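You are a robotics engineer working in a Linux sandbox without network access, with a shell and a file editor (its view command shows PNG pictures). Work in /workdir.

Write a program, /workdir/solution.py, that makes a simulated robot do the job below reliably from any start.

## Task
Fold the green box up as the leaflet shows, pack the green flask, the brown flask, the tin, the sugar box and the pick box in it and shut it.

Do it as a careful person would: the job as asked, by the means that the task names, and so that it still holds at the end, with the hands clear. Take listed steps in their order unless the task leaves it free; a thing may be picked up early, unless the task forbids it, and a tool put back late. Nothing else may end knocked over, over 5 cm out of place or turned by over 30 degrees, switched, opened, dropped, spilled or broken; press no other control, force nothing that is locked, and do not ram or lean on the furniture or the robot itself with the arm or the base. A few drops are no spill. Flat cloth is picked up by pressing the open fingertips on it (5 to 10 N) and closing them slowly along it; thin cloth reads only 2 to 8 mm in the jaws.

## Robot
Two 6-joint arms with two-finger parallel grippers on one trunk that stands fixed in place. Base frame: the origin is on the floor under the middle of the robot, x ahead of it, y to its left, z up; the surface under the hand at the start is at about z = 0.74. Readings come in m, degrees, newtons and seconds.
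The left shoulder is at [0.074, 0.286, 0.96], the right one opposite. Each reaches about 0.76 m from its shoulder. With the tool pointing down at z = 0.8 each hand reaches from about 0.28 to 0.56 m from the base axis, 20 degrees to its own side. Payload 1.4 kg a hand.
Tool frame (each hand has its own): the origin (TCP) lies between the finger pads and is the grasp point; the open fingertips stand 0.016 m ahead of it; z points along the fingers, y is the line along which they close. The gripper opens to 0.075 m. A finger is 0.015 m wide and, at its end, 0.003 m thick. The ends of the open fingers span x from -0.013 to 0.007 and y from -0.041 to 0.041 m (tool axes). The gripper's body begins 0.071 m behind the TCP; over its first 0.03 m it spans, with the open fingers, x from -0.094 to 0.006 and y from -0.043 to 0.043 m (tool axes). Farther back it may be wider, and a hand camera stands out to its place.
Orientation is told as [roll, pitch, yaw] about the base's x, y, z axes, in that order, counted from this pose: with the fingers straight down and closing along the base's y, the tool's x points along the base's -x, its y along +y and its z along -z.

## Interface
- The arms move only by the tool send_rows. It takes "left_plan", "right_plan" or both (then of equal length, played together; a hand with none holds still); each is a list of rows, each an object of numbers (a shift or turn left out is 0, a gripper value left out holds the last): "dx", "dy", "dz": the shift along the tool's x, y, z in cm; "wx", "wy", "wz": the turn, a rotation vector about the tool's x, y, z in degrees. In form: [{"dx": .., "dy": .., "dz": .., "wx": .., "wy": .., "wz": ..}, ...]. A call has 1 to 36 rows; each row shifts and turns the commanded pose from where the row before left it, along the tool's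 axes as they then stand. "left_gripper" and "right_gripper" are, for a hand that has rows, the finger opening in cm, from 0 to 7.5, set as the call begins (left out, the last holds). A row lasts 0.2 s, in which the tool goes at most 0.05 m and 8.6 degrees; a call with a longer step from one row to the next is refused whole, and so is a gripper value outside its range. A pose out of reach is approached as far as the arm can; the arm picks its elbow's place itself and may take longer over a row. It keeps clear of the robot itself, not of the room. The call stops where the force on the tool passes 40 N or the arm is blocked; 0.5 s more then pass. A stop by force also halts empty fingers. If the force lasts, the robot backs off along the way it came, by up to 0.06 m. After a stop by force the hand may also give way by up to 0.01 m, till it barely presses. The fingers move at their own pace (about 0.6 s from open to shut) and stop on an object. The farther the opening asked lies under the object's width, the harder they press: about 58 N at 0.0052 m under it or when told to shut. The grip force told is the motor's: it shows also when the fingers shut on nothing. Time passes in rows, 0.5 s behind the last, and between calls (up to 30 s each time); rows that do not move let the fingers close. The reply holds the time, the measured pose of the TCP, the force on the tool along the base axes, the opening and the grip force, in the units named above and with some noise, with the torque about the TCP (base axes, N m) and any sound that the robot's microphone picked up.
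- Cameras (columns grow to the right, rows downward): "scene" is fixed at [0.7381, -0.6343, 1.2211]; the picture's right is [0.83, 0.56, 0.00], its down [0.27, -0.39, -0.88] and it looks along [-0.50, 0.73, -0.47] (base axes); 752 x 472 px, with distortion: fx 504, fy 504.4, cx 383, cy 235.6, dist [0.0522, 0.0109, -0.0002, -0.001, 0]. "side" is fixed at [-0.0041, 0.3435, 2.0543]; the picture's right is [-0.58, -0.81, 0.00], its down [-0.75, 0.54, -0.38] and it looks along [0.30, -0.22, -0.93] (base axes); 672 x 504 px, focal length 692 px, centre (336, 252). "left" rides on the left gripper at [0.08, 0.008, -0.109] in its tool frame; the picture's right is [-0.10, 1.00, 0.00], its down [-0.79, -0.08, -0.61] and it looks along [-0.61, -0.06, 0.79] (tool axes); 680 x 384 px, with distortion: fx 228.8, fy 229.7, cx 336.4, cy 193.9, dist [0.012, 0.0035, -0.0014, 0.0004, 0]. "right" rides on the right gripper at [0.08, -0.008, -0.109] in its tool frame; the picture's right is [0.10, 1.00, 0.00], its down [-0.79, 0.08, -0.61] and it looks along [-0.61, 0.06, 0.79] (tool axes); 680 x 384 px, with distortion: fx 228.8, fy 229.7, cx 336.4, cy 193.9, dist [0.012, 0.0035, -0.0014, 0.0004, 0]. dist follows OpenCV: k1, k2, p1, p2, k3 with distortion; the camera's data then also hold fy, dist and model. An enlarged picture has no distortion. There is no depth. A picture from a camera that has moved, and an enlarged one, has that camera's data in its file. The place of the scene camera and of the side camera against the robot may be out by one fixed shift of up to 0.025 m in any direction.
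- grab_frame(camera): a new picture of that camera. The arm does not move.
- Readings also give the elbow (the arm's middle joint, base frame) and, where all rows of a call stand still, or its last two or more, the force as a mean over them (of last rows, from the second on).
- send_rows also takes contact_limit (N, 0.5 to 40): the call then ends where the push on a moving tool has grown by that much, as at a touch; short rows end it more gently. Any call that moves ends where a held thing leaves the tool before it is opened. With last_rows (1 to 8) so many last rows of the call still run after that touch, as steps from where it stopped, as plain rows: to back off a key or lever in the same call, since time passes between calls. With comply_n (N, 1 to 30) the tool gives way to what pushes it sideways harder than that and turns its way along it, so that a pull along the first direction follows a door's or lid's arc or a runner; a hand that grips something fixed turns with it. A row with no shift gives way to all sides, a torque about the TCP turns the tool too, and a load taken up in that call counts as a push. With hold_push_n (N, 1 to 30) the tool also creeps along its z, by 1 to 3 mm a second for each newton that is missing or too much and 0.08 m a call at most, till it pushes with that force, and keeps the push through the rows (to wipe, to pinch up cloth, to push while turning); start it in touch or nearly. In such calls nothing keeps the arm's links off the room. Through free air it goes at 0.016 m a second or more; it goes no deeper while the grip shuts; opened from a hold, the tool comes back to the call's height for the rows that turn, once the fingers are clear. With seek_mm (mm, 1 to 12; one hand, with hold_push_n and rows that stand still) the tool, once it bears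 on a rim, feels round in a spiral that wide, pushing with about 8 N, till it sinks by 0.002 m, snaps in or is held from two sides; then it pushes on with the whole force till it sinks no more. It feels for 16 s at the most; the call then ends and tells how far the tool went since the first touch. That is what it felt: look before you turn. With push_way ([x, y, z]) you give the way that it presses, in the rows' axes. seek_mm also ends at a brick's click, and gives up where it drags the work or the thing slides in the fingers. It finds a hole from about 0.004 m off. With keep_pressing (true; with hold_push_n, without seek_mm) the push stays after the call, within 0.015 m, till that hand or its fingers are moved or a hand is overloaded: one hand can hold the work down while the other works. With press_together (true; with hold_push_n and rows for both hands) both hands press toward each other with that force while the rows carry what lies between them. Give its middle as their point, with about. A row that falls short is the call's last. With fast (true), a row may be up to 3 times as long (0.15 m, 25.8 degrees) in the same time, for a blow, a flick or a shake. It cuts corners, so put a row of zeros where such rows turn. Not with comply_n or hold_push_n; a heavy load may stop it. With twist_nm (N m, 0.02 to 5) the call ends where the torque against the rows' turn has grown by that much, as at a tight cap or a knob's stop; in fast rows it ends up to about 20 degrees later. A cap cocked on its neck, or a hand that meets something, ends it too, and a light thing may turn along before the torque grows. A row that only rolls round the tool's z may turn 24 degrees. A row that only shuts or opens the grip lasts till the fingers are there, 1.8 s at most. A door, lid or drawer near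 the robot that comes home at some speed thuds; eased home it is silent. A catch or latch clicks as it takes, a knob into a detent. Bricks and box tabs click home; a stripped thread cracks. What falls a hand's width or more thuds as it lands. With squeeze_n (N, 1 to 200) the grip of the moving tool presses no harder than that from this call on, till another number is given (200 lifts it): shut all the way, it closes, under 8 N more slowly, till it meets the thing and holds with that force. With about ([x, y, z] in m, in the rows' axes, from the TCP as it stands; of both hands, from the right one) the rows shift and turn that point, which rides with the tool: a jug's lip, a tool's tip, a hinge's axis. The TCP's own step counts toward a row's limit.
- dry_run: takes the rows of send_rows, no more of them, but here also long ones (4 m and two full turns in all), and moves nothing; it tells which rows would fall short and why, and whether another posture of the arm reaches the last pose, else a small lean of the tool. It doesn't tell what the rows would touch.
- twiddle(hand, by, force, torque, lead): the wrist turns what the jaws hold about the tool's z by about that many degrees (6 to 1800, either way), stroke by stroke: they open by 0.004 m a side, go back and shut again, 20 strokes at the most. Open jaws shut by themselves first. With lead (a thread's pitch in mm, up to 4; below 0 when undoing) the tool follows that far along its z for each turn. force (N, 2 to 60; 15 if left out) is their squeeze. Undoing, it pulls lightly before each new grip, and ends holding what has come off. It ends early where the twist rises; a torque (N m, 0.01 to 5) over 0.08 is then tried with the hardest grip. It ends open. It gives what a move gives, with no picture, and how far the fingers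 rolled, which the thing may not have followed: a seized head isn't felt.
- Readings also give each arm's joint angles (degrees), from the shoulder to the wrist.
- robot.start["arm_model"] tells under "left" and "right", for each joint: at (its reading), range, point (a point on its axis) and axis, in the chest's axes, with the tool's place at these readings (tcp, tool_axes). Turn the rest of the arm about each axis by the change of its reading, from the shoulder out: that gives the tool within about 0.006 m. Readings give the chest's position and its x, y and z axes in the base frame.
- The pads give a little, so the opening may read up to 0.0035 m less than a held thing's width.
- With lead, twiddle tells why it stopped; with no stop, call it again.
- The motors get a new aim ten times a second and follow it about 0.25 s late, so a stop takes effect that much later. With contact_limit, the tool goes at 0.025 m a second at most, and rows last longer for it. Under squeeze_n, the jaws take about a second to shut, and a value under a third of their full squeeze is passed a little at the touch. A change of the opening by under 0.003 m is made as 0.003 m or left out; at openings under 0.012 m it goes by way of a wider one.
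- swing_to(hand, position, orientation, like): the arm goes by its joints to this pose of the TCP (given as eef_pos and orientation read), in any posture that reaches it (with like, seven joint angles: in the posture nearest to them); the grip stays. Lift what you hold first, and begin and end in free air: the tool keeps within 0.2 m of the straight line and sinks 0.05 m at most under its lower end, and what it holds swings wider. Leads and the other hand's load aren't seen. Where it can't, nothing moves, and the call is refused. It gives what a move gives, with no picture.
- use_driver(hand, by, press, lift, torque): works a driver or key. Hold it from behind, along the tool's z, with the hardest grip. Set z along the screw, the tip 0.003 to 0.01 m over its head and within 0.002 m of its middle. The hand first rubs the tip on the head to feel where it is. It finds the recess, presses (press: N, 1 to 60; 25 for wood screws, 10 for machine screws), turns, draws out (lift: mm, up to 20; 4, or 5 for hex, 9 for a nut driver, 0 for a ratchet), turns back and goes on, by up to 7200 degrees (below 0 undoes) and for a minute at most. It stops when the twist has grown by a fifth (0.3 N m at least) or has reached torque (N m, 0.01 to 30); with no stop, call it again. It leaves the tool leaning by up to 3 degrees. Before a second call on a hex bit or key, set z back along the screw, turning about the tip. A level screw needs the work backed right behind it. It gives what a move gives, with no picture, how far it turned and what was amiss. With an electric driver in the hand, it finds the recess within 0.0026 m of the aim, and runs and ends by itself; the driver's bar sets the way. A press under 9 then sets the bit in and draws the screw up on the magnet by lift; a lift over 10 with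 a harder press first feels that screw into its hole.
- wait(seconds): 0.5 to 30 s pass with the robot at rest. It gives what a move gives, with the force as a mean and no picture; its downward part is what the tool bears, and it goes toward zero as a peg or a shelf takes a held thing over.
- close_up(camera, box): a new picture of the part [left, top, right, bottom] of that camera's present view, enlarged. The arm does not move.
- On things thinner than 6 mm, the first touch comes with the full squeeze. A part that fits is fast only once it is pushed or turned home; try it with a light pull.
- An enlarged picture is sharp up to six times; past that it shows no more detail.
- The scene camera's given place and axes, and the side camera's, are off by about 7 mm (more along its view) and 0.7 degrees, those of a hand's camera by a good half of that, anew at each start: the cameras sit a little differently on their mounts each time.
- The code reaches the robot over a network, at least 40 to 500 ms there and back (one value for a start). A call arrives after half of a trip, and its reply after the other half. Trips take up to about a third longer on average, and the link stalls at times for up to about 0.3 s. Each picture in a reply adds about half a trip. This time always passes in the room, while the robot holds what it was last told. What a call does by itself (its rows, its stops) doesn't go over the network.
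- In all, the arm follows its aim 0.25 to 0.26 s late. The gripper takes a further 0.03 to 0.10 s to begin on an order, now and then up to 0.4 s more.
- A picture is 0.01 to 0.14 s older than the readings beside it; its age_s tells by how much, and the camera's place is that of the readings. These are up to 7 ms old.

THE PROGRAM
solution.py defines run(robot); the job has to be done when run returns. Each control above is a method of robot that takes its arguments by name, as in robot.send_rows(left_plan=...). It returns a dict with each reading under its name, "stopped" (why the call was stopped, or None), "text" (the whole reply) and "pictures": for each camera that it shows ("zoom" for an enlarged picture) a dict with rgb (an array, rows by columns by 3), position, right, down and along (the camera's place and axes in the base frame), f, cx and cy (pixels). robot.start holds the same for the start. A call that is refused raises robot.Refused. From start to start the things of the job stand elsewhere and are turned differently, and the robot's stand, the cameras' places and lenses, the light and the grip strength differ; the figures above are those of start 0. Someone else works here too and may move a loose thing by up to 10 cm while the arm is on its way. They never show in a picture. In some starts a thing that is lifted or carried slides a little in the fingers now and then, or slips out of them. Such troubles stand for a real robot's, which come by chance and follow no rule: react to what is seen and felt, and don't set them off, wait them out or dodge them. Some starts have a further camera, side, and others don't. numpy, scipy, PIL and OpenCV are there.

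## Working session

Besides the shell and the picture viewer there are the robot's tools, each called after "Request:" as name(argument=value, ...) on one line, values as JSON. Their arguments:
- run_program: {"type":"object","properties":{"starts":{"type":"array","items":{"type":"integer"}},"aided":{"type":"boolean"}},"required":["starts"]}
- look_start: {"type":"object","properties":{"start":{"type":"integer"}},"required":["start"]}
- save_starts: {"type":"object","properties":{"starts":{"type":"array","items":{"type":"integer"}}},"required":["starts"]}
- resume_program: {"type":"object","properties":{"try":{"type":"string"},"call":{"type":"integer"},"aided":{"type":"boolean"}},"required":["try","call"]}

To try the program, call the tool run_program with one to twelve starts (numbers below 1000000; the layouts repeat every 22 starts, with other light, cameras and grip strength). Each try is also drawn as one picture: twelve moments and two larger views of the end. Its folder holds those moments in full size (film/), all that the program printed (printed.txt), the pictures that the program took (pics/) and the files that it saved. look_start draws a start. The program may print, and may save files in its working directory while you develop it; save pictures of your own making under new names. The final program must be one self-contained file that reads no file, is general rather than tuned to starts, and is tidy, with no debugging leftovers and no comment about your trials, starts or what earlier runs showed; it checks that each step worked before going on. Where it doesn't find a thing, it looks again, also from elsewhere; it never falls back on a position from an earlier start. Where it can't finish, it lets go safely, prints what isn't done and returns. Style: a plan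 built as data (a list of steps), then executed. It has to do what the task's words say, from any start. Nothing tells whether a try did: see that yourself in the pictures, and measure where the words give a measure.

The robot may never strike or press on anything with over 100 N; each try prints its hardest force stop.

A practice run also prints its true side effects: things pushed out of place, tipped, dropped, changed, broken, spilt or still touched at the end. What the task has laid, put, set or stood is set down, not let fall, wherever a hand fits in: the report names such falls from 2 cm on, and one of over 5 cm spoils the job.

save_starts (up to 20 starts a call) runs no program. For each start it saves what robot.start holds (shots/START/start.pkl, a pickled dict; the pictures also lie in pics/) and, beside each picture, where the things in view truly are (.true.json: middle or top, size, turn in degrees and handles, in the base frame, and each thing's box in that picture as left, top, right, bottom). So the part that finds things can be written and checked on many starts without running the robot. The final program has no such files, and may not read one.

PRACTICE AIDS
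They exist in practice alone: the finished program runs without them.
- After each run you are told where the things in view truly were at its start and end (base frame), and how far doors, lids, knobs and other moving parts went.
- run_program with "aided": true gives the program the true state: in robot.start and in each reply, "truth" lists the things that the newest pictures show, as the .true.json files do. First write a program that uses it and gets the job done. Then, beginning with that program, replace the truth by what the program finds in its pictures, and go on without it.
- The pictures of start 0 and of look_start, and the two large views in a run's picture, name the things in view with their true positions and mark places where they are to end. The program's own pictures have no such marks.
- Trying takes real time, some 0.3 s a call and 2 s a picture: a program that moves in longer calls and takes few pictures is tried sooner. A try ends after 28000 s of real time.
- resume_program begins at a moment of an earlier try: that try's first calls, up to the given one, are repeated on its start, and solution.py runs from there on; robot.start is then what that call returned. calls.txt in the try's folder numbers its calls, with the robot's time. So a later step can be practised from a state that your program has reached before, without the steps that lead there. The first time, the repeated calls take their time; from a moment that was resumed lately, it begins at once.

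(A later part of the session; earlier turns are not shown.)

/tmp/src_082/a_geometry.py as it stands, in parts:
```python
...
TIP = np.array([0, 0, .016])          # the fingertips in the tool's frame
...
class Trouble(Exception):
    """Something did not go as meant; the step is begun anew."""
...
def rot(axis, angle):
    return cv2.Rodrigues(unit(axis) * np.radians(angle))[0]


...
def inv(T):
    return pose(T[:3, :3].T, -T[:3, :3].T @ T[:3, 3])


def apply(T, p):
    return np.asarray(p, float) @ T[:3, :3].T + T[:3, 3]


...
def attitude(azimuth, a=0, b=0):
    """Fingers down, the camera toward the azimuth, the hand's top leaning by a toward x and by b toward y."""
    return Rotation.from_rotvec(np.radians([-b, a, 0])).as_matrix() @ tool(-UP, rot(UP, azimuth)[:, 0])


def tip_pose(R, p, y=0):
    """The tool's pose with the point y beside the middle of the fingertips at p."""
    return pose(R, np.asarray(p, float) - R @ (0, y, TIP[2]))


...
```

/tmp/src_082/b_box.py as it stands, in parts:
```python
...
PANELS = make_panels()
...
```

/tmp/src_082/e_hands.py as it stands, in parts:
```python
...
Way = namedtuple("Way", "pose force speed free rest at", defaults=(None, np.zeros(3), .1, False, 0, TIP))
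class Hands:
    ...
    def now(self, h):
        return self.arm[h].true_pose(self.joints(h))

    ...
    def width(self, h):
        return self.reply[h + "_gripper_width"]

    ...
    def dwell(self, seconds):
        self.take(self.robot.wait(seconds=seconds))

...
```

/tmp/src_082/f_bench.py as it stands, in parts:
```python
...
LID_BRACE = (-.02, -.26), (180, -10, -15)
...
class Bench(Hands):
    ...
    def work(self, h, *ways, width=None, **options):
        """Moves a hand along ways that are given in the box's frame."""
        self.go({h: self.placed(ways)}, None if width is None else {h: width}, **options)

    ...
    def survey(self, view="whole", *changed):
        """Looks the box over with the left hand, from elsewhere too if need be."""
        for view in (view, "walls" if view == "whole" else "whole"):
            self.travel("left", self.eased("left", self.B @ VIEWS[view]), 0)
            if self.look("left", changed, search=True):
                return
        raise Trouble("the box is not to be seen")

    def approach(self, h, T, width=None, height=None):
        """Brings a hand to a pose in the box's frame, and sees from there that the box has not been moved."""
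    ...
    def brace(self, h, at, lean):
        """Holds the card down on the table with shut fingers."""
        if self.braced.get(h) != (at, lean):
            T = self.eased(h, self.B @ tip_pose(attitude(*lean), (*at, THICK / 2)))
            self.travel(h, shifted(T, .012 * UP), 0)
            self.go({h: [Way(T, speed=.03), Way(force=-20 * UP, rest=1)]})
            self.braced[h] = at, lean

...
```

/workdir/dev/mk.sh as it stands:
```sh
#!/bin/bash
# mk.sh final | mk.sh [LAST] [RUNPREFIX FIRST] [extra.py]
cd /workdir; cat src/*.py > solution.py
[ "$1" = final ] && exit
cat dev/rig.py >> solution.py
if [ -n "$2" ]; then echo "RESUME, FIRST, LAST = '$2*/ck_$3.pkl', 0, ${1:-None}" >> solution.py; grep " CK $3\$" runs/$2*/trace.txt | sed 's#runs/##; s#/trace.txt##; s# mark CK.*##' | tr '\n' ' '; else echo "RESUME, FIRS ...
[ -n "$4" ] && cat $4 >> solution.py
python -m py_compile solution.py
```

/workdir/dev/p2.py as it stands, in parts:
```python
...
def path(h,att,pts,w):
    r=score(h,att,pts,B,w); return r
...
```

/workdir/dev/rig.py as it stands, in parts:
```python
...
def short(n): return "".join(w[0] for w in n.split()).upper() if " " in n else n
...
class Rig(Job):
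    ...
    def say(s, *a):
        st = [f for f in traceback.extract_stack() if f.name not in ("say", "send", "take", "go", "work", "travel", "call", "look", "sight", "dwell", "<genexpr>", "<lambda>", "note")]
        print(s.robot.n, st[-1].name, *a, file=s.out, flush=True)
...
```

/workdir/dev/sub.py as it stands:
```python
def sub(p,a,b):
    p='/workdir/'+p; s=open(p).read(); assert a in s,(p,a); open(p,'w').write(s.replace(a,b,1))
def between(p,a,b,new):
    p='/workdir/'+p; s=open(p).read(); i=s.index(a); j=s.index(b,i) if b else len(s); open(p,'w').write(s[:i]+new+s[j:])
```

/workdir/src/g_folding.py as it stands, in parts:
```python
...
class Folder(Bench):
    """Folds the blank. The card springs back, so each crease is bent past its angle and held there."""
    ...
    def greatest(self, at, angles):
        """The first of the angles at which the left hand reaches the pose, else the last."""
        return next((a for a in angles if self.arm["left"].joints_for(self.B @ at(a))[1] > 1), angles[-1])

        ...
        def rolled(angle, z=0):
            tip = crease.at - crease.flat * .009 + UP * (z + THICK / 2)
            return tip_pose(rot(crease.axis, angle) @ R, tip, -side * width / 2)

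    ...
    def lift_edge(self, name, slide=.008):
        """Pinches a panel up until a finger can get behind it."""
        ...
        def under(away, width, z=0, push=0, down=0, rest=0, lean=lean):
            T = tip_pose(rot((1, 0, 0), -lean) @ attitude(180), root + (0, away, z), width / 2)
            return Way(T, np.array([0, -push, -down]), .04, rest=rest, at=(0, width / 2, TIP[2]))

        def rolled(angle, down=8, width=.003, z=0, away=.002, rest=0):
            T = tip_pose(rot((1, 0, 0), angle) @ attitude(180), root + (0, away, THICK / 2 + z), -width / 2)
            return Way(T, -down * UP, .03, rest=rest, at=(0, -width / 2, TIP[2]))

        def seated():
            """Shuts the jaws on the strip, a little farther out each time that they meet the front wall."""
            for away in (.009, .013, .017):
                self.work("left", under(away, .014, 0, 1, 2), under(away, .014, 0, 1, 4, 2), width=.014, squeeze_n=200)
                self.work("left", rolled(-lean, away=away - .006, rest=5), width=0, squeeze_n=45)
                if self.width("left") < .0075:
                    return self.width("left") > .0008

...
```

Request:
resume_program(try="082_start21", call=184, aided=true)

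```text
start 21: the program ran to its end; ended at 687 s after 53 calls; force stops 0; side effects: kit box front is still touched; kit box roll is still touched; kit box inner is still touched; kit box lid is still touched; picture: runs/085_start21/film.png
truly, at the start (base frame, m): green box middle [0.446, 0.202, 0.741], turned 180.0 degrees; green flask middle [0.516, -0.304, 0.758], turned 109.0 degrees; green box inside top [0.446, 0.2, 0.743], turned 180.0 degrees; brown flask middle [0.588, -0.279, 0.758], turned 109.0 degrees; tin middle [0.402, -0.39, 0.757], turned 109.0 degrees; sugar box middle [0.373, -0.305, 0.758], turned 109.0 degrees; pick box middle [0.451, -0.326, 0.757], turned 109.0 degrees; green box right back ear middle [0.312, 0.095, 0.741], turned to 0.0 degrees (shut 90.0, open 0.0); green box right lid wing middle [0.322, -0.012, 0.741], turned to 0.0 degrees (shut 90.0, open 0.0); green box right side middle [0.312, 0.203, 0.741], turned to 0.0 degrees (shut 90.0, open 0.0); green box back wall middle [0.445, 0.094, 0.741], turned to -0.0 degrees (shut 90.0, open 0.0); green box lid middle [0.445, -0.009, 0.741], turned to 0.0 degrees (shut 90.0, open 0.0); kit goods board middle [0.487, -0.313, 0.744], turned 109.0 degrees; green box lid flap middle [0.444, -0.108, 0.741], turned to 0.0 degrees (shut 90.0, open 0.0); green box right front ear middle [0.313, 0.31, 0.741], turned to -0.0 degrees (shut 90.0, open 0.0); green box front wall middle [0.446, 0.31, 0.741], turned to -0.0 degrees (shut 90.0, open 0.0)
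truly, at the end (base frame, m): green box middle [0.427, 0.342, 0.742], turned -179.0 degrees; green flask middle [0.516, -0.304, 0.758], turned 109.0 degrees; green box inside top [0.427, 0.34, 0.743], turned -179.0 degrees; brown flask middle [0.588, -0.279, 0.758], turned 109.0 degrees; tin middle [0.402, -0.39, 0.757], turned 109.0 degrees; sugar box middle [0.373, -0.305, 0.758], turned 109.0 degrees; pick box middle [0.451, -0.326, 0.757], turned 109.0 degrees; green box wall top middle [0.424, 0.478, 0.751], turned to 50.4 degrees (shut 90.0, open 0.0); green box inner wall middle [0.423, 0.492, 0.777], turned to 5.1 degrees (shut 90.0, open 0.0); green box front wall middle [0.424, 0.45, 0.745], turned to 6.8 degrees (shut 90.0, open 0.0); green box lid flap middle [0.434, 0.032, 0.741], turned to 0.1 degrees (shut 90.0, open 0.0); green box lid middle [0.432, 0.131, 0.741], turned to 0.0 degrees (shut 90.0, open 0.0); green box right front ear middle [0.345, 0.421, 0.77], turned to 84.4 degrees (shut 90.0, open 0.0); green box right lid wing middle [0.31, 0.125, 0.742], turned to 0.1 degrees (shut 90.0, open 0.0); green box left front ear middle [0.505, 0.424, 0.771], turned to 85.5 degrees (shut 90.0, open 0.0); green box left lid wing middle [0.554, 0.13, 0.742], turned to 0.1 degrees (shut 90.0, open 0.0)
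truly, parts that move: green box right back ear turns from 90 (shut) to 0 (open) degrees: 0 at the start, -26.2 to 146.7 on the way, 85.7 at the end; green box right lid wing turns from 90 (shut) to 0 (open) degrees: 0 at the start, 0 to 0.1 on the way, 0.1 at the end; green box right side turns from 90 (shut) to 0 (open) degrees: 0 at the start, 0 to 146.7 on the way, 85.3 at the end; green box back wall turns from 90 (shut) to 0 (open) degrees: -0 at the start, -0.7 to 0.1 on the way, -0.6 at the end; green box lid turns from 90 (shut) to 0 (open) degrees: 0 at the start, 0 to 3.5 on the way, 0 at the end; green box lid flap turns from 90 (shut) to 0 (open) degrees: 0 at the start, 0 to 0.1 on the way, 0.1 at the end; green box right front ear turns from 90 (shut) to 0 (open) degrees: -0 at the start, -25.9 to 144.8 on the way, 84.4 at the end; green box front wall turns from 90 (shut) to 0 (open) degrees: -0 at the start, -0.8 to 14.1 on the way, 6.8 at the end
from 082_start21/ck_8.pkl 0.0012
Trying to crease the top of the front wall: the left hand does not reach so far
Trying to crease the top of the front wall: the left hand does not reach so far
Trying to crease the top of the front wall: the left hand does not reach so far
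GAVE UP at 8
top=50 calls 237 sim 687 real 132
```

```bash
cd /workdir; for r in 083_start18 084_start11 085_start21; do echo "=== $r"; awk '/STEP 9 /{exit} 1' runs/$r/trace.txt | cut -c1-150 | grep -v "park\|anchor" | head -36; done
```

```text
=== 083_start18
191 run STEP 8 crease the top of the front wall
192 approach L -26 191 24 e -1 3 -2 F 0 -1 -2 w30/0 box 1 1 -0   
193 approach LOOK n182 s0.88 c0.97 k1 B 428 342 0 box -3 1 -0  
194 approach L -25 189 28 e -0 2 1 F 0 -0 -1 w30/0 box -3 1 -0   
195 crease_top L -20 181 2 e 5 37 2 F -0 -11 -11 w30/4 box -2 1 -0 top=2 inner=16  
196 back_off L -22 143 56 e 3 12 -2 F -0 -2 0 w51/1 box -2 0 -0 t6 lid=2 front=6 top=7 inner=22  
199 back_off R -32 -255 50 e -6 4 -2 F 1 -1 -0 w20/0 box -3 -1 -0   
202 survey L -70 -32 210 e 0 -2 0 F -0 0 0 w0/46 box -3 -1 -0   
203 survey LOOK n280 s0.95 c0.98 k2 top:15~3.0/2 B 426 342 -0 box -0 -1 0  
204 brace R -25 -258 12 e -5 2 -1 F 0 -1 3 w0/45 box -0 -1 0   
205 brace R -26 -259 -1 e -6 1 -2 F 1 -1 -20 w0/45 box -0 -1 0   
206 approach L -29 191 24 e -4 3 -2 F 0 -1 0 w30/0 box -0 -1 0   
207 approach LOOK n160 s0.88 c0.97 k1 B 428 340 -0 box -2 1 -0  
208 approach L -28 189 22 e -3 2 -4 F 1 0 2 w30/0 box -2 1 -0   
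209 settle L -25 187 23 e -0 -1 -3 F 0 1 2 w30/0 box -2 1 -0   
210 settle L -24 186 27 e 1 -1 1 F -0 0 -1 w30/0 box -2 1 -0   
211 crease_top L -20 148 3 e 5 4 3 F -1 -5 -4 w30/1 box -2 1 -0 t2 lid=0 front=6 top=8 inner=24  
212 seated L -22 141 3 e 3 -3 3 F -1 -1 -6 w14/0 box -2 1 -0 front=8 top=13 inner=31  
213 seated L -22 136 4 e 3 -2 2 F -1 -0 -10 w5/58 box -2 1 -0 front=2 top=55 inner=5  
214 crease_top L -21 134 4 e 4 -3 3 F 0 0 -7 w3/50 box -2 1 -0 top=98 inner=21  
215 crease_top L -21 134 4 e 4 -3 3 F 0 0 -8 w3/49 box -2 1 -0 front=0  
216 crease_top L -24 137 5 e 1 0 -0 F -0 -0 1 w24/0 box -2 1 -0 top=56 inner=14  
217 crease_top L -21 157 78 e 4 2 1 F -0 -0 -1 w24/0 box -2 1 -0   
218 survey L -70 -32 211 e 0 -2 1 F -0 0 -0 w0/45 box -2 1 -0   
219 survey LOOK n249 s0.93 c0.97 k2 top:59~2.9/56 B 426 342 -1 box -1 -1 0  
219 mark CK 9
=== 084_start11
193 run STEP 8 crease the top of the front wall
194 approach L -26 191 26 e -1 3 -1 F 0 -0 1 w30/0 box 1 -2 -1   
195 approach LOOK n196 s0.83 c0.95 k1 B 423 349 0 box -10 -2 -0  
196 approach L -23 194 24 e 2 6 -3 F -0 -0 2 w30/0 box -10 -2 -0   
197 settle L -16 198 21 e 9 10 -6 F -1 -2 -2 w30/0 box -10 -2 -0   
198 settle L -20 193 20 e 5 4 -8 F -0 -0 1 w30/0 box -10 -2 -0   
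199 crease_top L -25 144 3 e -0 0 3 F 0 -4 -4 w30/1 box -10 -2 -0 t3 front=7 top=20 inner=8  
200 seated L -25 139 1 e -0 -5 1 F -0 -0 -5 w14/1 box -10 -2 -0 top=29 inner=13  
201 seated L -24 133 4 e 1 -5 3 F -0 1 -9 w6/42 box -10 -2 -0 top=51 inner=5  
202 crease_top L -27 132 6 e -2 -5 4 F 1 2 -9 w3/53 box -10 -2 -0 front=5 top=96 inner=17  
203 crease_top L -27 133 5 e -2 -4 4 F 1 2 -10 w3/53 box -10 -2 -0 top=99 inner=14  
204 crease_top L -27 136 4 e -2 -1 -1 F 0 0 -0 w24/0 box -7 -2 -0 front=0 top=60 inner=6  
205 crease_top L -22 157 77 e 3 2 0 F -0 -0 0 w24/0 box -7 -2 -0 top=57  
206 survey L -68 -30 211 e 2 -0 1 F 0 0 -1 w0/40 box -7 -2 -0   
207 survey LOOK n265 s0.94 c0.97 k2 top:51~3.0/57 B 416 347 -1 box -1 -0 1  
207 mark CK 9
=== 085_start21
184 run STEP 8 crease the top of the front wall
185 approach L -25 190 26 e -0 2 -1 F 0 0 2 w30/0 box 1 -0 -1   
186 approach LOOK n183 s0.84 c0.95 k1 B 424 342 1 box 0 1 -0  
187 approach L -25 189 29 e -0 1 2 F 0 0 2 w30/0 box 0 1 -0   
188 crease_top L -22 147 4 e 3 3 4 F -0 -4 -3 w30/1 box 0 1 -0 t3 front=6 top=21 inner=9  
189 seated L -24 140 3 e 1 -4 3 F -0 -0 -4 w14/1 box 0 1 -0 front=8 top=31 inner=11  
190 seated L -23 135 4 e 2 -3 3 F -0 0 -9 w8/42 box 0 1 -0 front=4 top=53 inner=5  
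191 seated L -24 140 3 e 1 -8 3 F -0 1 -3 w14/0 box 0 1 -0 top=38 inner=8  
192 seated L -23 134 5 e 2 -8 4 F -0 2 -8 w8/40 box 0 1 -0 front=6 top=51 inner=5  
193 seated L -24 140 3 e 1 -12 3 F -0 1 -3 w14/0 box 0 -0 -0 top=38 inner=7  
194 seated L -23 135 5 e 2 -11 3 F -0 2 -8 w8/42 box 0 -0 -0 top=51 inner=5  
195 back_off L -24 147 51 e 1 0 0 F -0 1 1 w28/1 box 0 -0 -0 t7 lid=4 front=3 top=29  
198 back_off R -21 -253 54 e -3 4 3 F 1 1 -3 w20/0 box -1 -1 -0   
201 survey L -69 -31 217 e 1 -1 7 F -0 -0 -4 w0/39 box -1 -1 -0   
202 survey LOOK n292 s0.95 c0.95 k2 top:34~3.3/26 B 422 341 1 box 1 -1 -0  
203 brace R -24 -258 12 e -4 2 -1 F 0 -1 3 w0/40 box 1 -1 -0   
204 brace R -26 -257 1 e -6 3 -0 F 1 -1 -20 w0/39 box 1 -1 -0   
205 approach L -25 192 27 e -0 4 -0 F 0 -1 -1 w30/0 box 1 -1 -0   
206 approach LOOK n185 s0.85 c0.94 k1 B 424 341 1 box -1 -1 -0  
207 approach L -25 192 28 e -0 4 1 F 0 -1 -2 w30/0 box -1 -1 -0   
208 settle L -25 189 27 e -0 1 -0 F 0 -0 -0 w30/0 box -1 -1 -0   
209 crease_top L -22 138 5 e 3 -6 5 F -1 -3 -5 w30/0 box -1 -1 -0 t3 front=3 top=32  
210 seated L -25 135 3 e 0 -9 3 F -0 0 -5 w15/3 box -1 -1 -0 front=8 top=37  
211 seated L -23 129 8 e 2 -9 6 F -1 1 -10 w10/36 box -1 -1 -0 front=12 top=45  
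212 seated L -25 137 3 e 0 -11 3 F -0 1 -4 w14/0 box -1 -1 -0 front=6 top=37 inner=8  
213 seated L -23 132 7 e 2 -10 5 F -0 2 -9 w9/43 box -1 -1 -0 front=9 top=48 inner=5  
214 seated L -25 139 3 e -0 -13 3 F -0 1 -4 w14/0 box -1 -1 -0 front=5 top=36 inner=8  
215 seated L -24 134 4 e 1 -12 3 F -0 2 -8 w8/42 box -1 -1 -0 top=52 inner=5  
216 back_off L -24 148 52 e 1 1 1 F -0 -0 -0 w28/1 box -1 -1 -0 t6 lid=3 front=2 top=29  
219 back_off R -25 -253 55 e -3 7 3 F 1 -0 -2 w20/0 box -1 -2 -0   
222 survey L -69 -30 215 e 1 -0 5 F -0 0 -3 w0/39 box -1 -2 -0   
223 survey LOOK n289 s0.94 c0.95 k2 top:35~3.1/26 B 421 340 1 box 1 -0 -0  
224 brace R -25 -258 12 e -5 2 -1 F 0 -1 3 w0/39 box 1 -0 -0   
225 brace R -29 -260 1 e -9 0 0 F 1 0 -21 w0/40 box 1 -0 -0   
226 approach L -25 193 26 e 0 5 -1 F -0 -1 -0 w30/0 box 1 -0 -0   
227 approach LOOK n181 s0.86 c0.94 k1 B 423 340 1 box -0 -0 -0  
```

```bash
cd /workdir && python - <<'EOF'
import sys; sys.path.insert(0,'dev')
from sub import *
between('src/g_folding.py', '''        def seated():''', '''    def roll_front''', '''        self.lift_edge("top")
        self.brace("right", *LID_BRACE)
        first = self.greatest(lambda angle: under(.066, .03, .02, lean=angle + 2).pose, range(lean, 15, -2))
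        entry = under(.066, .03, .02, lean=first)
        self.approach("left", entry.pose, .03)
        self.work("left", under(.066, .03, .001, lean=first), under(.049, .03, 0, 2, 3, lean=first),
                  under(.04, .03, .022, 2, rest=1, lean=first), under(.022, .03, .018, 3), under(.012, .03, 0, 3, 3, 1))
        if (inv(self.B) @ self.now("left") - under(.012, .03).pose)[1, 3] < .015:
            self.work("left", under(.01, .014, 0, 1, 2), under(.01, .014, 0, 1, 4, 2), width=.014)
            self.work("left", rolled(-lean, rest=5), width=0, squeeze_n=45)
        if not .0008 < self.width("left") < .011:
            self.work("left", Way(rest=3), entry, width=.03, squeeze_n=200)
            raise Trouble("the fingers do not get hold of the strip")
        self.work("left", *map(rolled, np.linspace(-lean, 28, 16)[1:]))
        self.dwell(6)
        self.work("left", rolled(14, 2), rolled(0, 0, .024, .004), width=.024, squeeze_n=200)
        self.work("left", Way(rest=1), rolled(0, 0, .024, .075, .02)._replace(speed=.08))
        self.angles.update(top=55, inner=10)
        self.survey("whole", "top")

''')
EOF
dev/mk.sh 9 082 8; export OMP_NUM_THREADS=1; timeout 500 python dev/mock.py 5 2>&1 | tail -5
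```

```text
082_start11:193 082_start12:190 082_start13:190 082_start14:164 082_start15:188 082_start16:246 082_start17:175 082_start18:191 082_start19:190 082_start20:184 082_start21:184 082_start9:185 5 calls 144 | rows | 1589 | (np.float64(0.247), 'left', ['lift_edge', 'pinch']) | (1, 'right', 'J4', 'station', 'park') | cpu 5
```

Request:
resume_program(try="082_start18", call=191, aided=true)

```text
start 18: the program ran to its end; ended at 592 s after 29 calls; force stops 0; side effects: kit box lid is still touched; picture: runs/086_start18/film.png
truly, at the start (base frame, m): green box middle [0.457, 0.21, 0.741], turned 172.0 degrees; green flask middle [0.523, -0.322, 0.758], turned 101.0 degrees; green box inside top [0.457, 0.209, 0.743], turned 172.0 degrees; brown flask middle [0.598, -0.307, 0.758], turned 101.0 degrees; tin middle [0.399, -0.392, 0.757], turned 101.0 degrees; sugar box middle [0.381, -0.304, 0.758], turned 101.0 degrees; pick box middle [0.456, -0.335, 0.757], turned 101.0 degrees; green box right lid wing middle [0.306, 0.014, 0.741], turned to 0.0 degrees (shut 90.0, open 0.0); green box right back ear middle [0.31, 0.122, 0.741], turned to 0.0 degrees (shut 90.0, open 0.0); green box lid middle [0.428, 0.001, 0.741], turned to 0.0 degrees (shut 90.0, open 0.0); green box lid flap middle [0.415, -0.097, 0.741], turned to 0.0 degrees (shut 90.0, open 0.0); green box back wall middle [0.442, 0.103, 0.741], turned to -0.0 degrees (shut 90.0, open 0.0); green box right side middle [0.325, 0.228, 0.741], turned to 0.0 degrees (shut 90.0, open 0.0); green box left lid wing middle [0.549, -0.019, 0.741], turned to 0.0 degrees (shut 90.0, open 0.0); green box left back ear middle [0.574, 0.086, 0.741], turned to 0.0 degrees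 (shut 90.0, open 0.0); green box right front ear middle [0.34, 0.335, 0.741], turned to -0.0 degrees (shut 90.0, open 0.0)
truly, at the end (base frame, m): green box middle [0.428, 0.337, 0.742], turned 179.0 degrees; green flask middle [0.523, -0.322, 0.758], turned 101.0 degrees; green box inside top [0.428, 0.335, 0.743], turned 179.0 degrees; brown flask middle [0.598, -0.307, 0.758], turned 101.0 degrees; tin middle [0.399, -0.392, 0.757], turned 101.0 degrees; sugar box middle [0.381, -0.304, 0.758], turned 101.0 degrees; pick box middle [0.456, -0.335, 0.757], turned 101.0 degrees; green box lid middle [0.425, 0.125, 0.741], turned to 0.0 degrees (shut 90.0, open 0.0); green box lid flap middle [0.424, 0.027, 0.742], turned to 0.1 degrees (shut 90.0, open 0.0); green box right lid wing middle [0.303, 0.124, 0.742], turned to 0.1 degrees (shut 90.0, open 0.0); green box left lid wing middle [0.548, 0.12, 0.742], turned to 0.1 degrees (shut 90.0, open 0.0); green box back wall middle [0.427, 0.228, 0.741], turned to -0.0 degrees (shut 90.0, open 0.0); green box right back ear middle [0.347, 0.258, 0.771], turned to 86.6 degrees (shut 90.0, open 0.0); green box left back ear middle [0.506, 0.255, 0.77], turned to 84.9 degrees (shut 90.0, open 0.0); green box right side middle [0.319, 0.338, 0.768], turned to 83.7 degrees (shut 90.0, open 0.0); green box right front ear middle [0.349, 0.418, 0.771], turned to 85.1 degrees (shut 90.0, open 0.0)
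truly, parts that move: green box right lid wing turns from 90 (shut) to 0 (open) degrees: 0 at the start, 0 to 0.1 on the way, 0.1 at the end; green box right back ear turns from 90 (shut) to 0 (open) degrees: 0 at the start, -21.4 to 148 on the way, 86.6 at the end; green box lid turns from 90 (shut) to 0 (open) degrees: 0 at the start, 0 to 0.5 on the way, 0 at the end; green box lid flap turns from 90 (shut) to 0 (open) degrees: 0 at the start, 0 to 0.1 on the way, 0.1 at the end; green box back wall turns from 90 (shut) to 0 (open) degrees: -0 at the start, -0.7 to -0 on the way, -0 at the end; green box right side turns from 90 (shut) to 0 (open) degrees: 0 at the start, 0 to 145.1 on the way, 83.7 at the end; green box left lid wing turns from 90 (shut) to 0 (open) degrees: 0 at the start, 0 to 0.1 on the way, 0.1 at the end; green box left back ear turns from 90 (shut) to 0 (open) degrees: 0 at the start, -22 to 147.8 on the way, 84.9 at the end
from 082_start18/ck_8.pkl 0.0006
Trying to crease the top of the front wall: the fingers do not get hold of the strip
top=28 calls 220 sim 591 real 81
```

Request:
resume_program(try="082_start21", call=184, aided=true)

```text
start 21: the program ran to its end; ended at 589 s after 12 calls; force stops 0; side effects: kit box lid is still touched; picture: runs/087_start21/film.png
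truly, at the start (base frame, m): green box middle [0.446, 0.202, 0.741], turned 180.0 degrees; green flask middle [0.516, -0.304, 0.758], turned 109.0 degrees; green box inside top [0.446, 0.2, 0.743], turned 180.0 degrees; brown flask middle [0.588, -0.279, 0.758], turned 109.0 degrees; tin middle [0.402, -0.39, 0.757], turned 109.0 degrees; sugar box middle [0.373, -0.305, 0.758], turned 109.0 degrees; pick box middle [0.451, -0.326, 0.757], turned 109.0 degrees; green box right back ear middle [0.312, 0.095, 0.741], turned to 0.0 degrees (shut 90.0, open 0.0); green box right lid wing middle [0.322, -0.012, 0.741], turned to 0.0 degrees (shut 90.0, open 0.0); green box right side middle [0.312, 0.203, 0.741], turned to 0.0 degrees (shut 90.0, open 0.0); green box back wall middle [0.445, 0.094, 0.741], turned to -0.0 degrees (shut 90.0, open 0.0); green box lid middle [0.445, -0.009, 0.741], turned to 0.0 degrees (shut 90.0, open 0.0); kit goods board middle [0.487, -0.313, 0.744], turned 109.0 degrees; green box lid flap middle [0.444, -0.108, 0.741], turned to 0.0 degrees (shut 90.0, open 0.0); green box right front ear middle [0.313, 0.31, 0.741], turned to -0.0 degrees (shut 90.0, open 0.0); green box front wall middle [0.446, 0.31, 0.741], turned to -0.0 degrees (shut 90.0, open 0.0)
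truly, at the end (base frame, m): green box middle [0.428, 0.345, 0.742], turned -179.0 degrees; green flask middle [0.516, -0.304, 0.758], turned 109.0 degrees; green box inside top [0.428, 0.343, 0.743], turned -179.0 degrees; brown flask middle [0.588, -0.279, 0.758], turned 109.0 degrees; tin middle [0.402, -0.39, 0.757], turned 109.0 degrees; sugar box middle [0.373, -0.305, 0.758], turned 109.0 degrees; pick box middle [0.451, -0.326, 0.757], turned 109.0 degrees; green box lid middle [0.433, 0.133, 0.741], turned to 0.0 degrees (shut 90.0, open 0.0); green box lid flap middle [0.435, 0.035, 0.741], turned to 0.1 degrees (shut 90.0, open 0.0); green box right lid wing middle [0.311, 0.127, 0.742], turned to 0.1 degrees (shut 90.0, open 0.0); green box left lid wing middle [0.555, 0.133, 0.742], turned to 0.1 degrees (shut 90.0, open 0.0); green box back wall middle [0.431, 0.236, 0.741], turned to -0.0 degrees (shut 90.0, open 0.0); green box right back ear middle [0.351, 0.263, 0.77], turned to 86.0 degrees (shut 90.0, open 0.0); green box left back ear middle [0.509, 0.265, 0.77], turned to 83.2 degrees (shut 90.0, open 0.0); green box right side middle [0.32, 0.342, 0.768], turned to 85.3 degrees (shut 90.0, open 0.0); green box right front ear middle [0.347, 0.424, 0.77], turned to 84.9 degrees (shut 90.0, open 0.0)
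truly, parts that move: green box right back ear turns from 90 (shut) to 0 (open) degrees: 0 at the start, -26.2 to 146.7 on the way, 86 at the end; green box right lid wing turns from 90 (shut) to 0 (open) degrees: 0 at the start, 0 to 0.1 on the way, 0.1 at the end; green box right side turns from 90 (shut) to 0 (open) degrees: 0 at the start, 0 to 146.7 on the way, 85.3 at the end; green box back wall turns from 90 (shut) to 0 (open) degrees: -0 at the start, -0.2 to 0.1 on the way, -0 at the end; green box lid turns from 90 (shut) to 0 (open) degrees: 0 at the start, 0 to 0.9 on the way, 0 at the end; green box lid flap turns from 90 (shut) to 0 (open) degrees: 0 at the start, 0 to 0.1 on the way, 0.1 at the end; green box right front ear turns from 90 (shut) to 0 (open) degrees: -0 at the start, -25.9 to 144.8 on the way, 84.9 at the end; green box front wall turns from 90 (shut) to 0 (open) degrees: -0 at the start, -0.1 to 8.3 on the way, 1.1 at the end
from 082_start21/ck_8.pkl 0.0012
top=58 calls 196 sim 588 real 51
```

```bash
cd /workdir && for r in $(ls -d runs/08[6-9]*); do echo "=== $r"; awk '/STEP 9 /{exit} 1' $r/trace.txt | cut -c1-150 | grep -v "park\|anchor\|settle\|approach" | head -20; done
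```

```text
=== runs/086_start18
191 run STEP 8 crease the top of the front wall
196 crease_top L -19 180 3 e 6 33 3 F -0 -9 -9 w30/3 box -0 0 -0 top=2 inner=16  
197 crease_top L -25 200 20 e 0 -1 -0 F 0 -0 -1 w30/0 box -0 0 -0   
198 back_off L -21 190 78 e 4 2 1 F -0 -0 -1 w50/0 box -0 0 -0   
201 back_off R -30 -254 50 e -5 5 -1 F 1 -1 -0 w20/0 box -0 -2 -0   
204 survey L -69 -32 210 e 1 -2 -0 F -0 0 0 w0/44 box -0 -2 -0   
205 survey LOOK n280 s0.95 c0.98 k2 top:18~3.2/3 B 427 342 -1 box 0 -1 0  
206 brace R -25 -258 11 e -5 2 -3 F 0 -1 3 w0/45 box 0 -1 0   
207 brace R -26 -259 -1 e -6 1 -2 F 1 -1 -20 w0/45 box 0 -1 0   
212 crease_top L -21 160 3 e 4 13 3 F -1 -6 -6 w30/1 box -2 2 0 front=4 top=8 inner=24  
213 crease_top L -22 150 3 e 3 5 3 F -0 -2 -6 w14/0 box -2 2 0 front=6 top=11 inner=29  
214 crease_top L -22 143 3 e 3 6 2 F -1 -2 -11 w2/60 box -2 2 0 front=0 top=14 inner=44  
215 crease_top L -22 138 6 e 3 1 5 F 0 -0 -8 w2/59 box -2 2 0 top=51 inner=66  
216 crease_top L -22 138 6 e 3 1 5 F 0 -0 -9 w2/59 box -2 2 0   
217 crease_top L -24 139 5 e 1 2 -0 F -0 -0 -0 w24/0 box -1 2 -1 top=29 inner=38  
218 crease_top L -21 156 77 e 4 1 1 F -1 -0 -0 w24/0 box -1 2 -1   
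219 survey L -71 -33 212 e -1 -3 2 F -0 0 -1 w0/44 box -1 2 -1   
220 survey LOOK n246 s0.92 c0.97 k2 top:54~2.9/28 B 428 341 -1 box -0 -1 -0  
220 mark CK 9
=== runs/087_start21
184 run STEP 8 crease the top of the front wall
188 crease_top L -22 145 3 e 3 -2 3 F -0 -3 -4 w30/0 box 0 1 -0 t3 front=6 top=20 inner=9  
189 crease_top L -24 139 2 e 1 -6 2 F -1 -0 -4 w12/10 box 0 1 -0 front=8 top=31 inner=14  
190 crease_top L -23 133 6 e 2 -4 4 F -1 0 -9 w9/43 box 0 1 -0 top=50 inner=6  
191 crease_top L -22 136 6 e 3 -1 5 F 0 1 -9 w3/44 box 0 1 -0 front=2 top=100 inner=17  
192 crease_top L -22 136 5 e 3 -1 3 F 0 1 -9 w3/44 box 0 1 -0 top=102  
193 crease_top L -22 139 7 e 3 2 2 F -0 -0 -0 w24/0 box 0 1 -0 front=0 top=60 inner=6  
194 crease_top L -20 155 80 e 5 -0 3 F -1 0 -1 w24/0 box 0 1 -0 top=58  
195 survey L -70 -33 212 e 0 -3 2 F -0 0 -1 w0/39 box 0 1 -0   
196 survey LOOK n250 s0.91 c0.94 k2 top:56~2.9/58 B 423 342 1 box 1 1 0  
196 mark CK 9
```

```bash
cd /workdir && cat > dev/x1.py <<'EOF'

def crease_top(self, lean=32):
    root = PANELS["top"].at + (-.025, 0, 0)
    def under(away, width, z=0, push=0, down=0, rest=0, lean=lean):
        T = tip_pose(rot((1, 0, 0), -lean) @ attitude(180), root + (0, away, z), width / 2)
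        return Way(T, np.array([0, -push, -down]), .04, rest=rest, at=(0, width / 2, TIP[2]))
    self.brace("right", *LID_BRACE)
    first = self.greatest(lambda angle: under(.066, .03, .02, lean=angle + 2).pose, range(lean, 15, -2))
    self.say("first", first)
    entry = under(.066, .03, .02, lean=first)
    self.approach("left", entry.pose, .03)
    for i, w in enumerate((under(.066, .03, .001, lean=first), under(.049, .03, 0, 2, 3, lean=first), under(.04, .03, .022, 2, rest=1, lean=first), under(.022, .03, .018, 3), under(.012, .03, 0, 3, 3, 1))):
        self.work("left", w); z = (inv(self.B) @ self.now("left"))[:3, 2]; self.say("lean %.0f" % np.degrees(np.arctan2(-z[1], -z[2])))
        self.robot.grab_frame(camera="left")
    raise SystemError
Folder.crease_top = crease_top
EOF
dev/mk.sh 9 082 8 dev/x1.py >/dev/null
```

```text
(no output)
```

Request:
resume_program(try="082_start18", call=191, aided=true)

```text
start 18: the program ran to its end; ended at 551 s after 13 calls; force stops 0; side effects: kit box lid is still touched; picture: runs/088_start18/film.png
truly, at the start (base frame, m): green box middle [0.457, 0.21, 0.741], turned 172.0 degrees; green flask middle [0.523, -0.322, 0.758], turned 101.0 degrees; green box inside top [0.457, 0.209, 0.743], turned 172.0 degrees; brown flask middle [0.598, -0.307, 0.758], turned 101.0 degrees; tin middle [0.399, -0.392, 0.757], turned 101.0 degrees; sugar box middle [0.381, -0.304, 0.758], turned 101.0 degrees; pick box middle [0.456, -0.335, 0.757], turned 101.0 degrees; green box right lid wing middle [0.306, 0.014, 0.741], turned to 0.0 degrees (shut 90.0, open 0.0); green box right back ear middle [0.31, 0.122, 0.741], turned to 0.0 degrees (shut 90.0, open 0.0); green box lid middle [0.428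, 0.001, 0.741], turned to 0.0 degrees (shut 90.0, open 0.0); green box lid flap middle [0.415, -0.097, 0.741], turned to 0.0 degrees (shut 90.0, open 0.0); green box back wall middle [0.442, 0.103, 0.741], turned to -0.0 degrees (shut 90.0, open 0.0); green box right side middle [0.325, 0.228, 0.741], turned to 0.0 degrees (shut 90.0, open 0.0); green box left lid wing middle [0.549, -0.019, 0.741], turned to 0.0 degrees (shut 90.0, open 0.0); green box left back ear middle [0.574, 0.086, 0.741], turned to 0.0 degrees (shut 90.0, open 0.0); green box right front ear middle [0.34, 0.335, 0.741], turned to -0.0 degrees (shut 90.0, open 0.0)
truly, at the end (base frame, m): green box middle [0.426, 0.34, 0.742], turned 180.0 degrees; green flask middle [0.523, -0.322, 0.758], turned 101.0 degrees; green box inside top [0.426, 0.339, 0.743], turned 180.0 degrees; brown flask middle [0.598, -0.307, 0.758], turned 101.0 degrees; tin middle [0.399, -0.392, 0.757], turned 101.0 degrees; sugar box middle [0.381, -0.304, 0.758], turned 101.0 degrees; pick box middle [0.456, -0.335, 0.757], turned 101.0 degrees; green box lid flap middle [0.425, 0.03, 0.741], turned to 0.1 degrees (shut 90.0, open 0.0); green box lid middle [0.425, 0.129, 0.741], turned to 0.0 degrees (shut 90.0, open 0.0); green box right lid wing middle [0.303, 0.126, 0.742], turned to 0.1 degrees (shut 90.0, open 0.0); green box left lid wing middle [0.548, 0.125, 0.742], turned to 0.1 degrees (shut 90.0, open 0.0); green box back wall middle [0.425, 0.232, 0.742], turned to -0.0 degrees (shut 90.0, open 0.0); green box right back ear middle [0.345, 0.26, 0.771], turned to 86.6 degrees (shut 90.0, open 0.0); green box left back ear middle [0.505, 0.259, 0.77], turned to 84.9 degrees (shut 90.0, open 0.0); green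 box right side middle [0.316, 0.34, 0.768], turned to 83.7 degrees (shut 90.0, open 0.0); green box right front ear middle [0.345, 0.421, 0.771], turned to 85.0 degrees (shut 90.0, open 0.0)
truly, parts that move: green box right lid wing turns from 90 (shut) to 0 (open) degrees: 0 at the start, 0 to 0.1 on the way, 0.1 at the end; green box right back ear turns from 90 (shut) to 0 (open) degrees: 0 at the start, 0 to 86.7 on the way, 86.6 at the end; green box lid turns from 90 (shut) to 0 (open) degrees: 0 at the start, 0 to 0.7 on the way, 0 at the end; green box lid flap turns from 90 (shut) to 0 (open) degrees: 0 at the start, 0 to 0.1 on the way, 0.1 at the end; green box back wall turns from 90 (shut) to 0 (open) degrees: -0 at the start, -0.2 to -0 on the way, -0 at the end; green box right side turns from 90 (shut) to 0 (open) degrees: 0 at the start, 0 to 83.7 on the way, 83.7 at the end; green box left lid wing turns from 90 (shut) to 0 (open) degrees: 0 at the start, 0 to 0.1 on the way, 0.1 at the end; green box left back ear turns from 90 (shut) to 0 (open) degrees: 0 at the start, 0 to 84.9 on the way, 84.9 at the end
from 082_start18/ck_8.pkl 0.0006
top=54 calls 204 sim 550 real 44
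```

```bash
cd /workdir && r=$(ls -d runs/* | tail -1); cut -c1-150 $r/trace.txt; ls $r/pics; cat dev/lib2.py | head -30
```

```text
191 run STEP 8 crease the top of the front wall
192 approach L -27 190 24 e -2 3 -2 F 0 -1 -3 w30/0 box 1 1 -0   
193 approach LOOK n182 s0.88 c0.97 k1 B 428 342 -0 box -2 1 -0  
194 approach L -25 190 28 e 0 3 1 F 0 -1 -1 w30/0 box -2 1 -0   
195 settle L -24 188 29 e 1 1 2 F 0 -0 -1 w30/0 box -2 1 -0   
196 crease_top L -22 151 3 e 3 4 3 F -1 -5 -8 w30/1 box -2 1 -0 t3 front=6 top=7 inner=22  
197 crease_top L -23 145 3 e 2 0 3 F -0 -2 -7 w14/0 box -2 1 -0 top=12 inner=30  
198 crease_top L -22 139 3 e 3 2 2 F -1 -1 -11 w3/59 box -2 1 -0 front=0 top=38 inner=23  
199 crease_top L -23 135 5 e 2 -2 4 F 1 -0 -7 w3/59 box -2 1 -0 top=92 inner=26  
200 crease_top L -23 135 4 e 2 -2 3 F 0 0 -8 w3/59 box -2 1 -0 top=95  
201 crease_top L -24 137 5 e 1 0 -0 F -0 -0 -1 w24/0 box -1 1 -0 top=54 inner=16  
202 crease_top L -19 156 78 e 6 1 1 F -1 0 -3 w24/0 box -1 1 -0   
203 survey L -71 -31 213 e -1 -1 3 F -0 0 -1 w0/43 box -1 1 -0   
204 survey LOOK n250 s0.94 c0.97 k2 top:59~2.9/54 B 426 344 -0 box 0 -1 0  
204 mark CK 9
232_left.json
232_left.png
234_left.json
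234_left.png
246_left.json
246_left.png
import os, sys, glob, pickle, time, json
for f in sorted(glob.glob('/workdir/src/[a-d]_*.py')): exec(compile(open(f).read(), f, 'exec'))
np.set_printoptions(precision=4, suppress=True, linewidth=170)
def sheet(ims, cols, name='v', k=1):
    ims=[cv2.resize(i,None,fx=k,fy=k,interpolation=cv2.INTER_AREA) for i in ims]
    h=max(i.shape[0] for i in ims); w=max(i.shape[1] for i in ims); rows=-(-len(ims)//cols)
    M=np.zeros((rows*h,cols*w,3),np.uint8)
    for j,i in enumerate(ims): M[j//cols*h:j//cols*h+i.shape[0], j%cols*w:j%cols*w+i.shape[1]]=i
    cv2.imwrite('/workdir/pics/%s.png'%name,M[:,:,::-1])
def last(k=1): return sorted(glob.glob('/workdir/runs/*'))[-k]
def load(d=None):
    d=d or last(); d=d if os.path.isdir(d) else glob.glob('/workdir/runs/'+d+'*')[0]
    return pickle.load(open(d+'/log.pkl','rb'))
def true_name(n): return n[10:].replace("left", "far").replace("right", "near").replace("lid wing", "wing").replace("lid flap", "flap").replace(" side", "").replace("wall top", "top").replace(" wall", "")
def truth(l):
    T=l.get("truth",[]); b=[t for t in T if t["name"]=="green box"]
    return (planar(*b[0]["centre"][:2],.7414,b[0]["yaw"]+180) if b else None), {true_name(t["name"]):t["now"] for t in T if "now" in t}
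def draw(s, C, B, angles, reach=3):
    im=(s.picture['rgb']*(.6+.4*s.open[...,None])).astype(np.uint8)
    i,P,slope,off,clear=s.edges(C,frames(B,angles),reach)
    for (x,y),o,c in zip(project(s.picture,C,P),off,clear): cv2.circle(im,(int(round(x)),int(round(y))),1,(255,255,0) if c>.3 and abs(o)<1.3 else (255,0,255),-1)
    return im
def shots(d):
    d=glob.glob('/workdir/runs/'+d+'*')[0]; S=pickle.load(open(d+'/shots.pkl','rb'))
    files=sorted(glob.glob(d+'/pics/*.png'),key=lambda f:int(os.path.basename(f).split('_')[0]))[-len(S):]
    for s,f in zip(S,files): s['file']=f; assert s['camera'] in f,(f,s['camera'])
    return {s['n']:s for s in S}
def sight_of(s): return Sight({**s['picture'],'rgb':cv2.imread(s['file'])[:,:,::-1].copy()},s['C'],[apply(T,p) for T,w in s['hands'] for p in hand_hulls(w)]+([apply(s['B']@X,GOODS[n].hull) for n,X in s.get('packed',{}).items()]+([apply(s['hands'][HANDS.index(s['carried'][0])][0]@s['carried'][2],GOODS[s['carried'][1]].hull)] if s.get('carried') else []) if 'changed' in s else []))
```

```bash
cd /workdir && echo 'PLAN[8] = PLAN[8]._replace(action=crease_top)' >> dev/x1.py && dev/mk.sh 9 082 8 dev/x1.py >/dev/null
```

```text
(no output)
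```

Request:
resume_program(try="082_start18", call=191, aided=true)

```text
start 18: the program ran to its end; ended at 534 s after 14 calls; force stops 0; side effects: kit box inner is still touched; kit box lid is still touched; picture: runs/089_start18/film.png
truly, at the start (base frame, m): green box middle [0.457, 0.21, 0.741], turned 172.0 degrees; green flask middle [0.523, -0.322, 0.758], turned 101.0 degrees; green box inside top [0.457, 0.209, 0.743], turned 172.0 degrees; brown flask middle [0.598, -0.307, 0.758], turned 101.0 degrees; tin middle [0.399, -0.392, 0.757], turned 101.0 degrees; sugar box middle [0.381, -0.304, 0.758], turned 101.0 degrees; pick box middle [0.456, -0.335, 0.757], turned 101.0 degrees; green box right lid wing middle [0.306, 0.014, 0.741], turned to 0.0 degrees (shut 90.0, open 0.0); green box right back ear middle [0.31, 0.122, 0.741], turned to 0.0 degrees (shut 90.0, open 0.0); green box lid middle [0.428, 0.001, 0.741], turned to 0.0 degrees (shut 90.0, open 0.0); green box lid flap middle [0.415, -0.097, 0.741], turned to 0.0 degrees (shut 90.0, open 0.0); green box back wall middle [0.442, 0.103, 0.741], turned to -0.0 degrees (shut 90.0, open 0.0); green box right side middle [0.325, 0.228, 0.741], turned to 0.0 degrees (shut 90.0, open 0.0); green box left lid wing middle [0.549, -0.019, 0.741], turned to 0.0 degrees (shut 90.0, open 0.0); green box left back ear middle [0.574, 0.086, 0.741], turned to 0.0 degrees (shut 90.0, open 0.0); green box right front ear middle [0.34, 0.335, 0.741], turned to -0.0 degrees (shut 90.0, open 0.0)
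truly, at the end (base frame, m): green box middle [0.426, 0.339, 0.742], turned 180.0 degrees; green flask middle [0.523, -0.322, 0.758], turned 101.0 degrees; green box inside top [0.426, 0.338, 0.743], turned 180.0 degrees; brown flask middle [0.598, -0.307, 0.758], turned 101.0 degrees; tin middle [0.399, -0.392, 0.757], turned 101.0 degrees; sugar box middle [0.381, -0.304, 0.758], turned 101.0 degrees; pick box middle [0.456, -0.335, 0.757], turned 101.0 degrees; green box inner wall middle [0.426, 0.506, 0.75], turned to 15.9 degrees (shut 90.0, open 0.0); green box wall top middle [0.426, 0.478, 0.742], turned to 1.9 degrees (shut 90.0, open 0.0); green box lid flap middle [0.425, 0.03, 0.741], turned to 0.1 degrees (shut 90.0, open 0.0); green box lid middle [0.425, 0.128, 0.741], turned to 0.0 degrees (shut 90.0, open 0.0); green box front wall middle [0.426, 0.448, 0.741], turned to 0.0 degrees (shut 90.0, open 0.0); green box right lid wing middle [0.303, 0.125, 0.742], turned to 0.1 degrees (shut 90.0, open 0.0); green box right front ear middle [0.346, 0.42, 0.771], turned to 85.1 degrees (shut 90.0, open 0.0); green box left front ear middle [0.505, 0.421, 0.77], turned to 83.5 degrees (shut 90.0, open 0.0); green box left lid wing middle [0.548, 0.124, 0.742], turned to 0.1 degrees (shut 90.0, open 0.0)
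truly, parts that move: green box right lid wing turns from 90 (shut) to 0 (open) degrees: 0 at the start, 0 to 0.1 on the way, 0.1 at the end; green box right back ear turns from 90 (shut) to 0 (open) degrees: 0 at the start, 0 to 86.7 on the way, 86.7 at the end; green box lid turns from 90 (shut) to 0 (open) degrees: 0 at the start, 0 to 0.1 on the way, 0 at the end; green box lid flap turns from 90 (shut) to 0 (open) degrees: 0 at the start, 0 to 0.1 on the way, 0.1 at the end; green box back wall turns from 90 (shut) to 0 (open) degrees: -0 at the start, -0.2 to -0 on the way, -0.2 at the end; green box right side turns from 90 (shut) to 0 (open) degrees: 0 at the start, 0 to 0 on the way, 0 at the end; green box left lid wing turns from 90 (shut) to 0 (open) degrees: 0 at the start, 0 to 0.1 on the way, 0.1 at the end; green box left back ear turns from 90 (shut) to 0 (open) degrees: 0 at the start, 0 to 84.9 on the way, 84.9 at the end
from 082_start18/ck_8.pkl 0.0006
CRASH SystemError() [('run', 1916), ('carry_out', 1820), ('crease_top', 1939)]
calls 205 sim 534 real 23
```

```bash
cd /workdir && r=$(ls -d runs/* | tail -1); cut -c1-150 $r/trace.txt; ls $r/pics | grep png | tr '\n' ' '
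```

```text
191 run STEP 8 crease the top of the front wall
191 crease_top first 26
192 approach L -27 190 24 e -2 3 -2 F 0 -1 -3 w30/0 box 1 1 -0   
193 approach LOOK n182 s0.88 c0.97 k1 B 428 342 -0 box -2 1 -0  
194 approach L -25 190 28 e 0 3 1 F 0 -1 -1 w30/0 box -2 1 -0   
195 settle L -24 188 29 e 1 1 2 F 0 -0 -1 w30/0 box -2 1 -0   
196 crease_top L -28 200 3 e -3 -1 2 F 0 -0 -1 w30/0 box -2 1 -0   
196 crease_top lean 26
198 crease_top L -22 186 4 e 3 2 4 F -0 -2 -4 w30/1 box -2 1 -0   
198 crease_top lean 26
200 crease_top L -22 178 26 e 3 3 4 F -1 -4 -4 w30/1 box -2 1 -0 front=4 top=5 inner=19  
200 crease_top lean 26
202 crease_top L -22 175 20 e 3 18 2 F -1 -8 -7 w30/3 box -2 1 -0 front=0 top=9 inner=27  
202 crease_top lean 28
204 crease_top L -21 180 3 e 4 33 3 F -0 -9 -9 w30/3 box -1 0 -0 top=2 inner=16  
204 crease_top lean 26
232_left.png 234_left.png 238_left.png 240_left.png 242_left.png 244_left.png 246_left.png 
```

```bash
cd /workdir && python - <<'EOF'
import sys; sys.path.insert(0,'dev')
from sub import *
between('src/g_folding.py', '''        self.work("left", under(.066, .03, .001, lean=first)''', '''        if not .0008 < self.width("left") < .011''', '''        self.work("left", under(.066, .03, .001, lean=first), under(.049, .03, 0, 2, 3, lean=first),
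                  under(.042, .03, .02, 3, lean=first), under(.033, .03, .029, 4, lean=first),
                  under(.021, .03, .032, 4, rest=1), under(.011, .03, 0, 3, 3, 1))
        for push in (2, 5, 8):
            if short() < .02:
                self.work("left", under(.008, .014, 0, push, 3), under(.008, .014, 0, push, 5, 2), width=.014)
            if short() < 0:
                self.work("left", rolled(-lean, rest=5), width=0, squeeze_n=45)
                break
''')
sub('src/g_folding.py','''if not .0008 < self.width("left") < .011''','''if not .0008 < self.width("left") < .012''')
sub('src/g_folding.py','''        self.lift_edge("top")
        self.brace("right", *LID_BRACE)
        first''','''        def short():
            return (apply(inv(self.B) @ self.now("left"), (0, self.width("left") / 2, TIP[2])) - root)[1] - .009

        self.lift_edge("top")
        self.brace("right", *LID_BRACE)
        first''')
EOF
dev/mk.sh 9 082 8 >/dev/null; export OMP_NUM_THREADS=1; timeout 500 python dev/mock.py 5 10 2>&1 | tail -5
```

```text
5 calls 144 | rows | 1592 | (np.float64(0.247), 'left', ['lift_edge', 'pinch']) | (1, 'right', 'J4', 'station', 'park') | cpu 5
10 calls 139 | rows | 1534 | (np.float64(0.238), 'left', ['lift_edge', 'pinch']) | (5, 'left', 'J4', 'crease_top', 'approach') | cpu 5
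```

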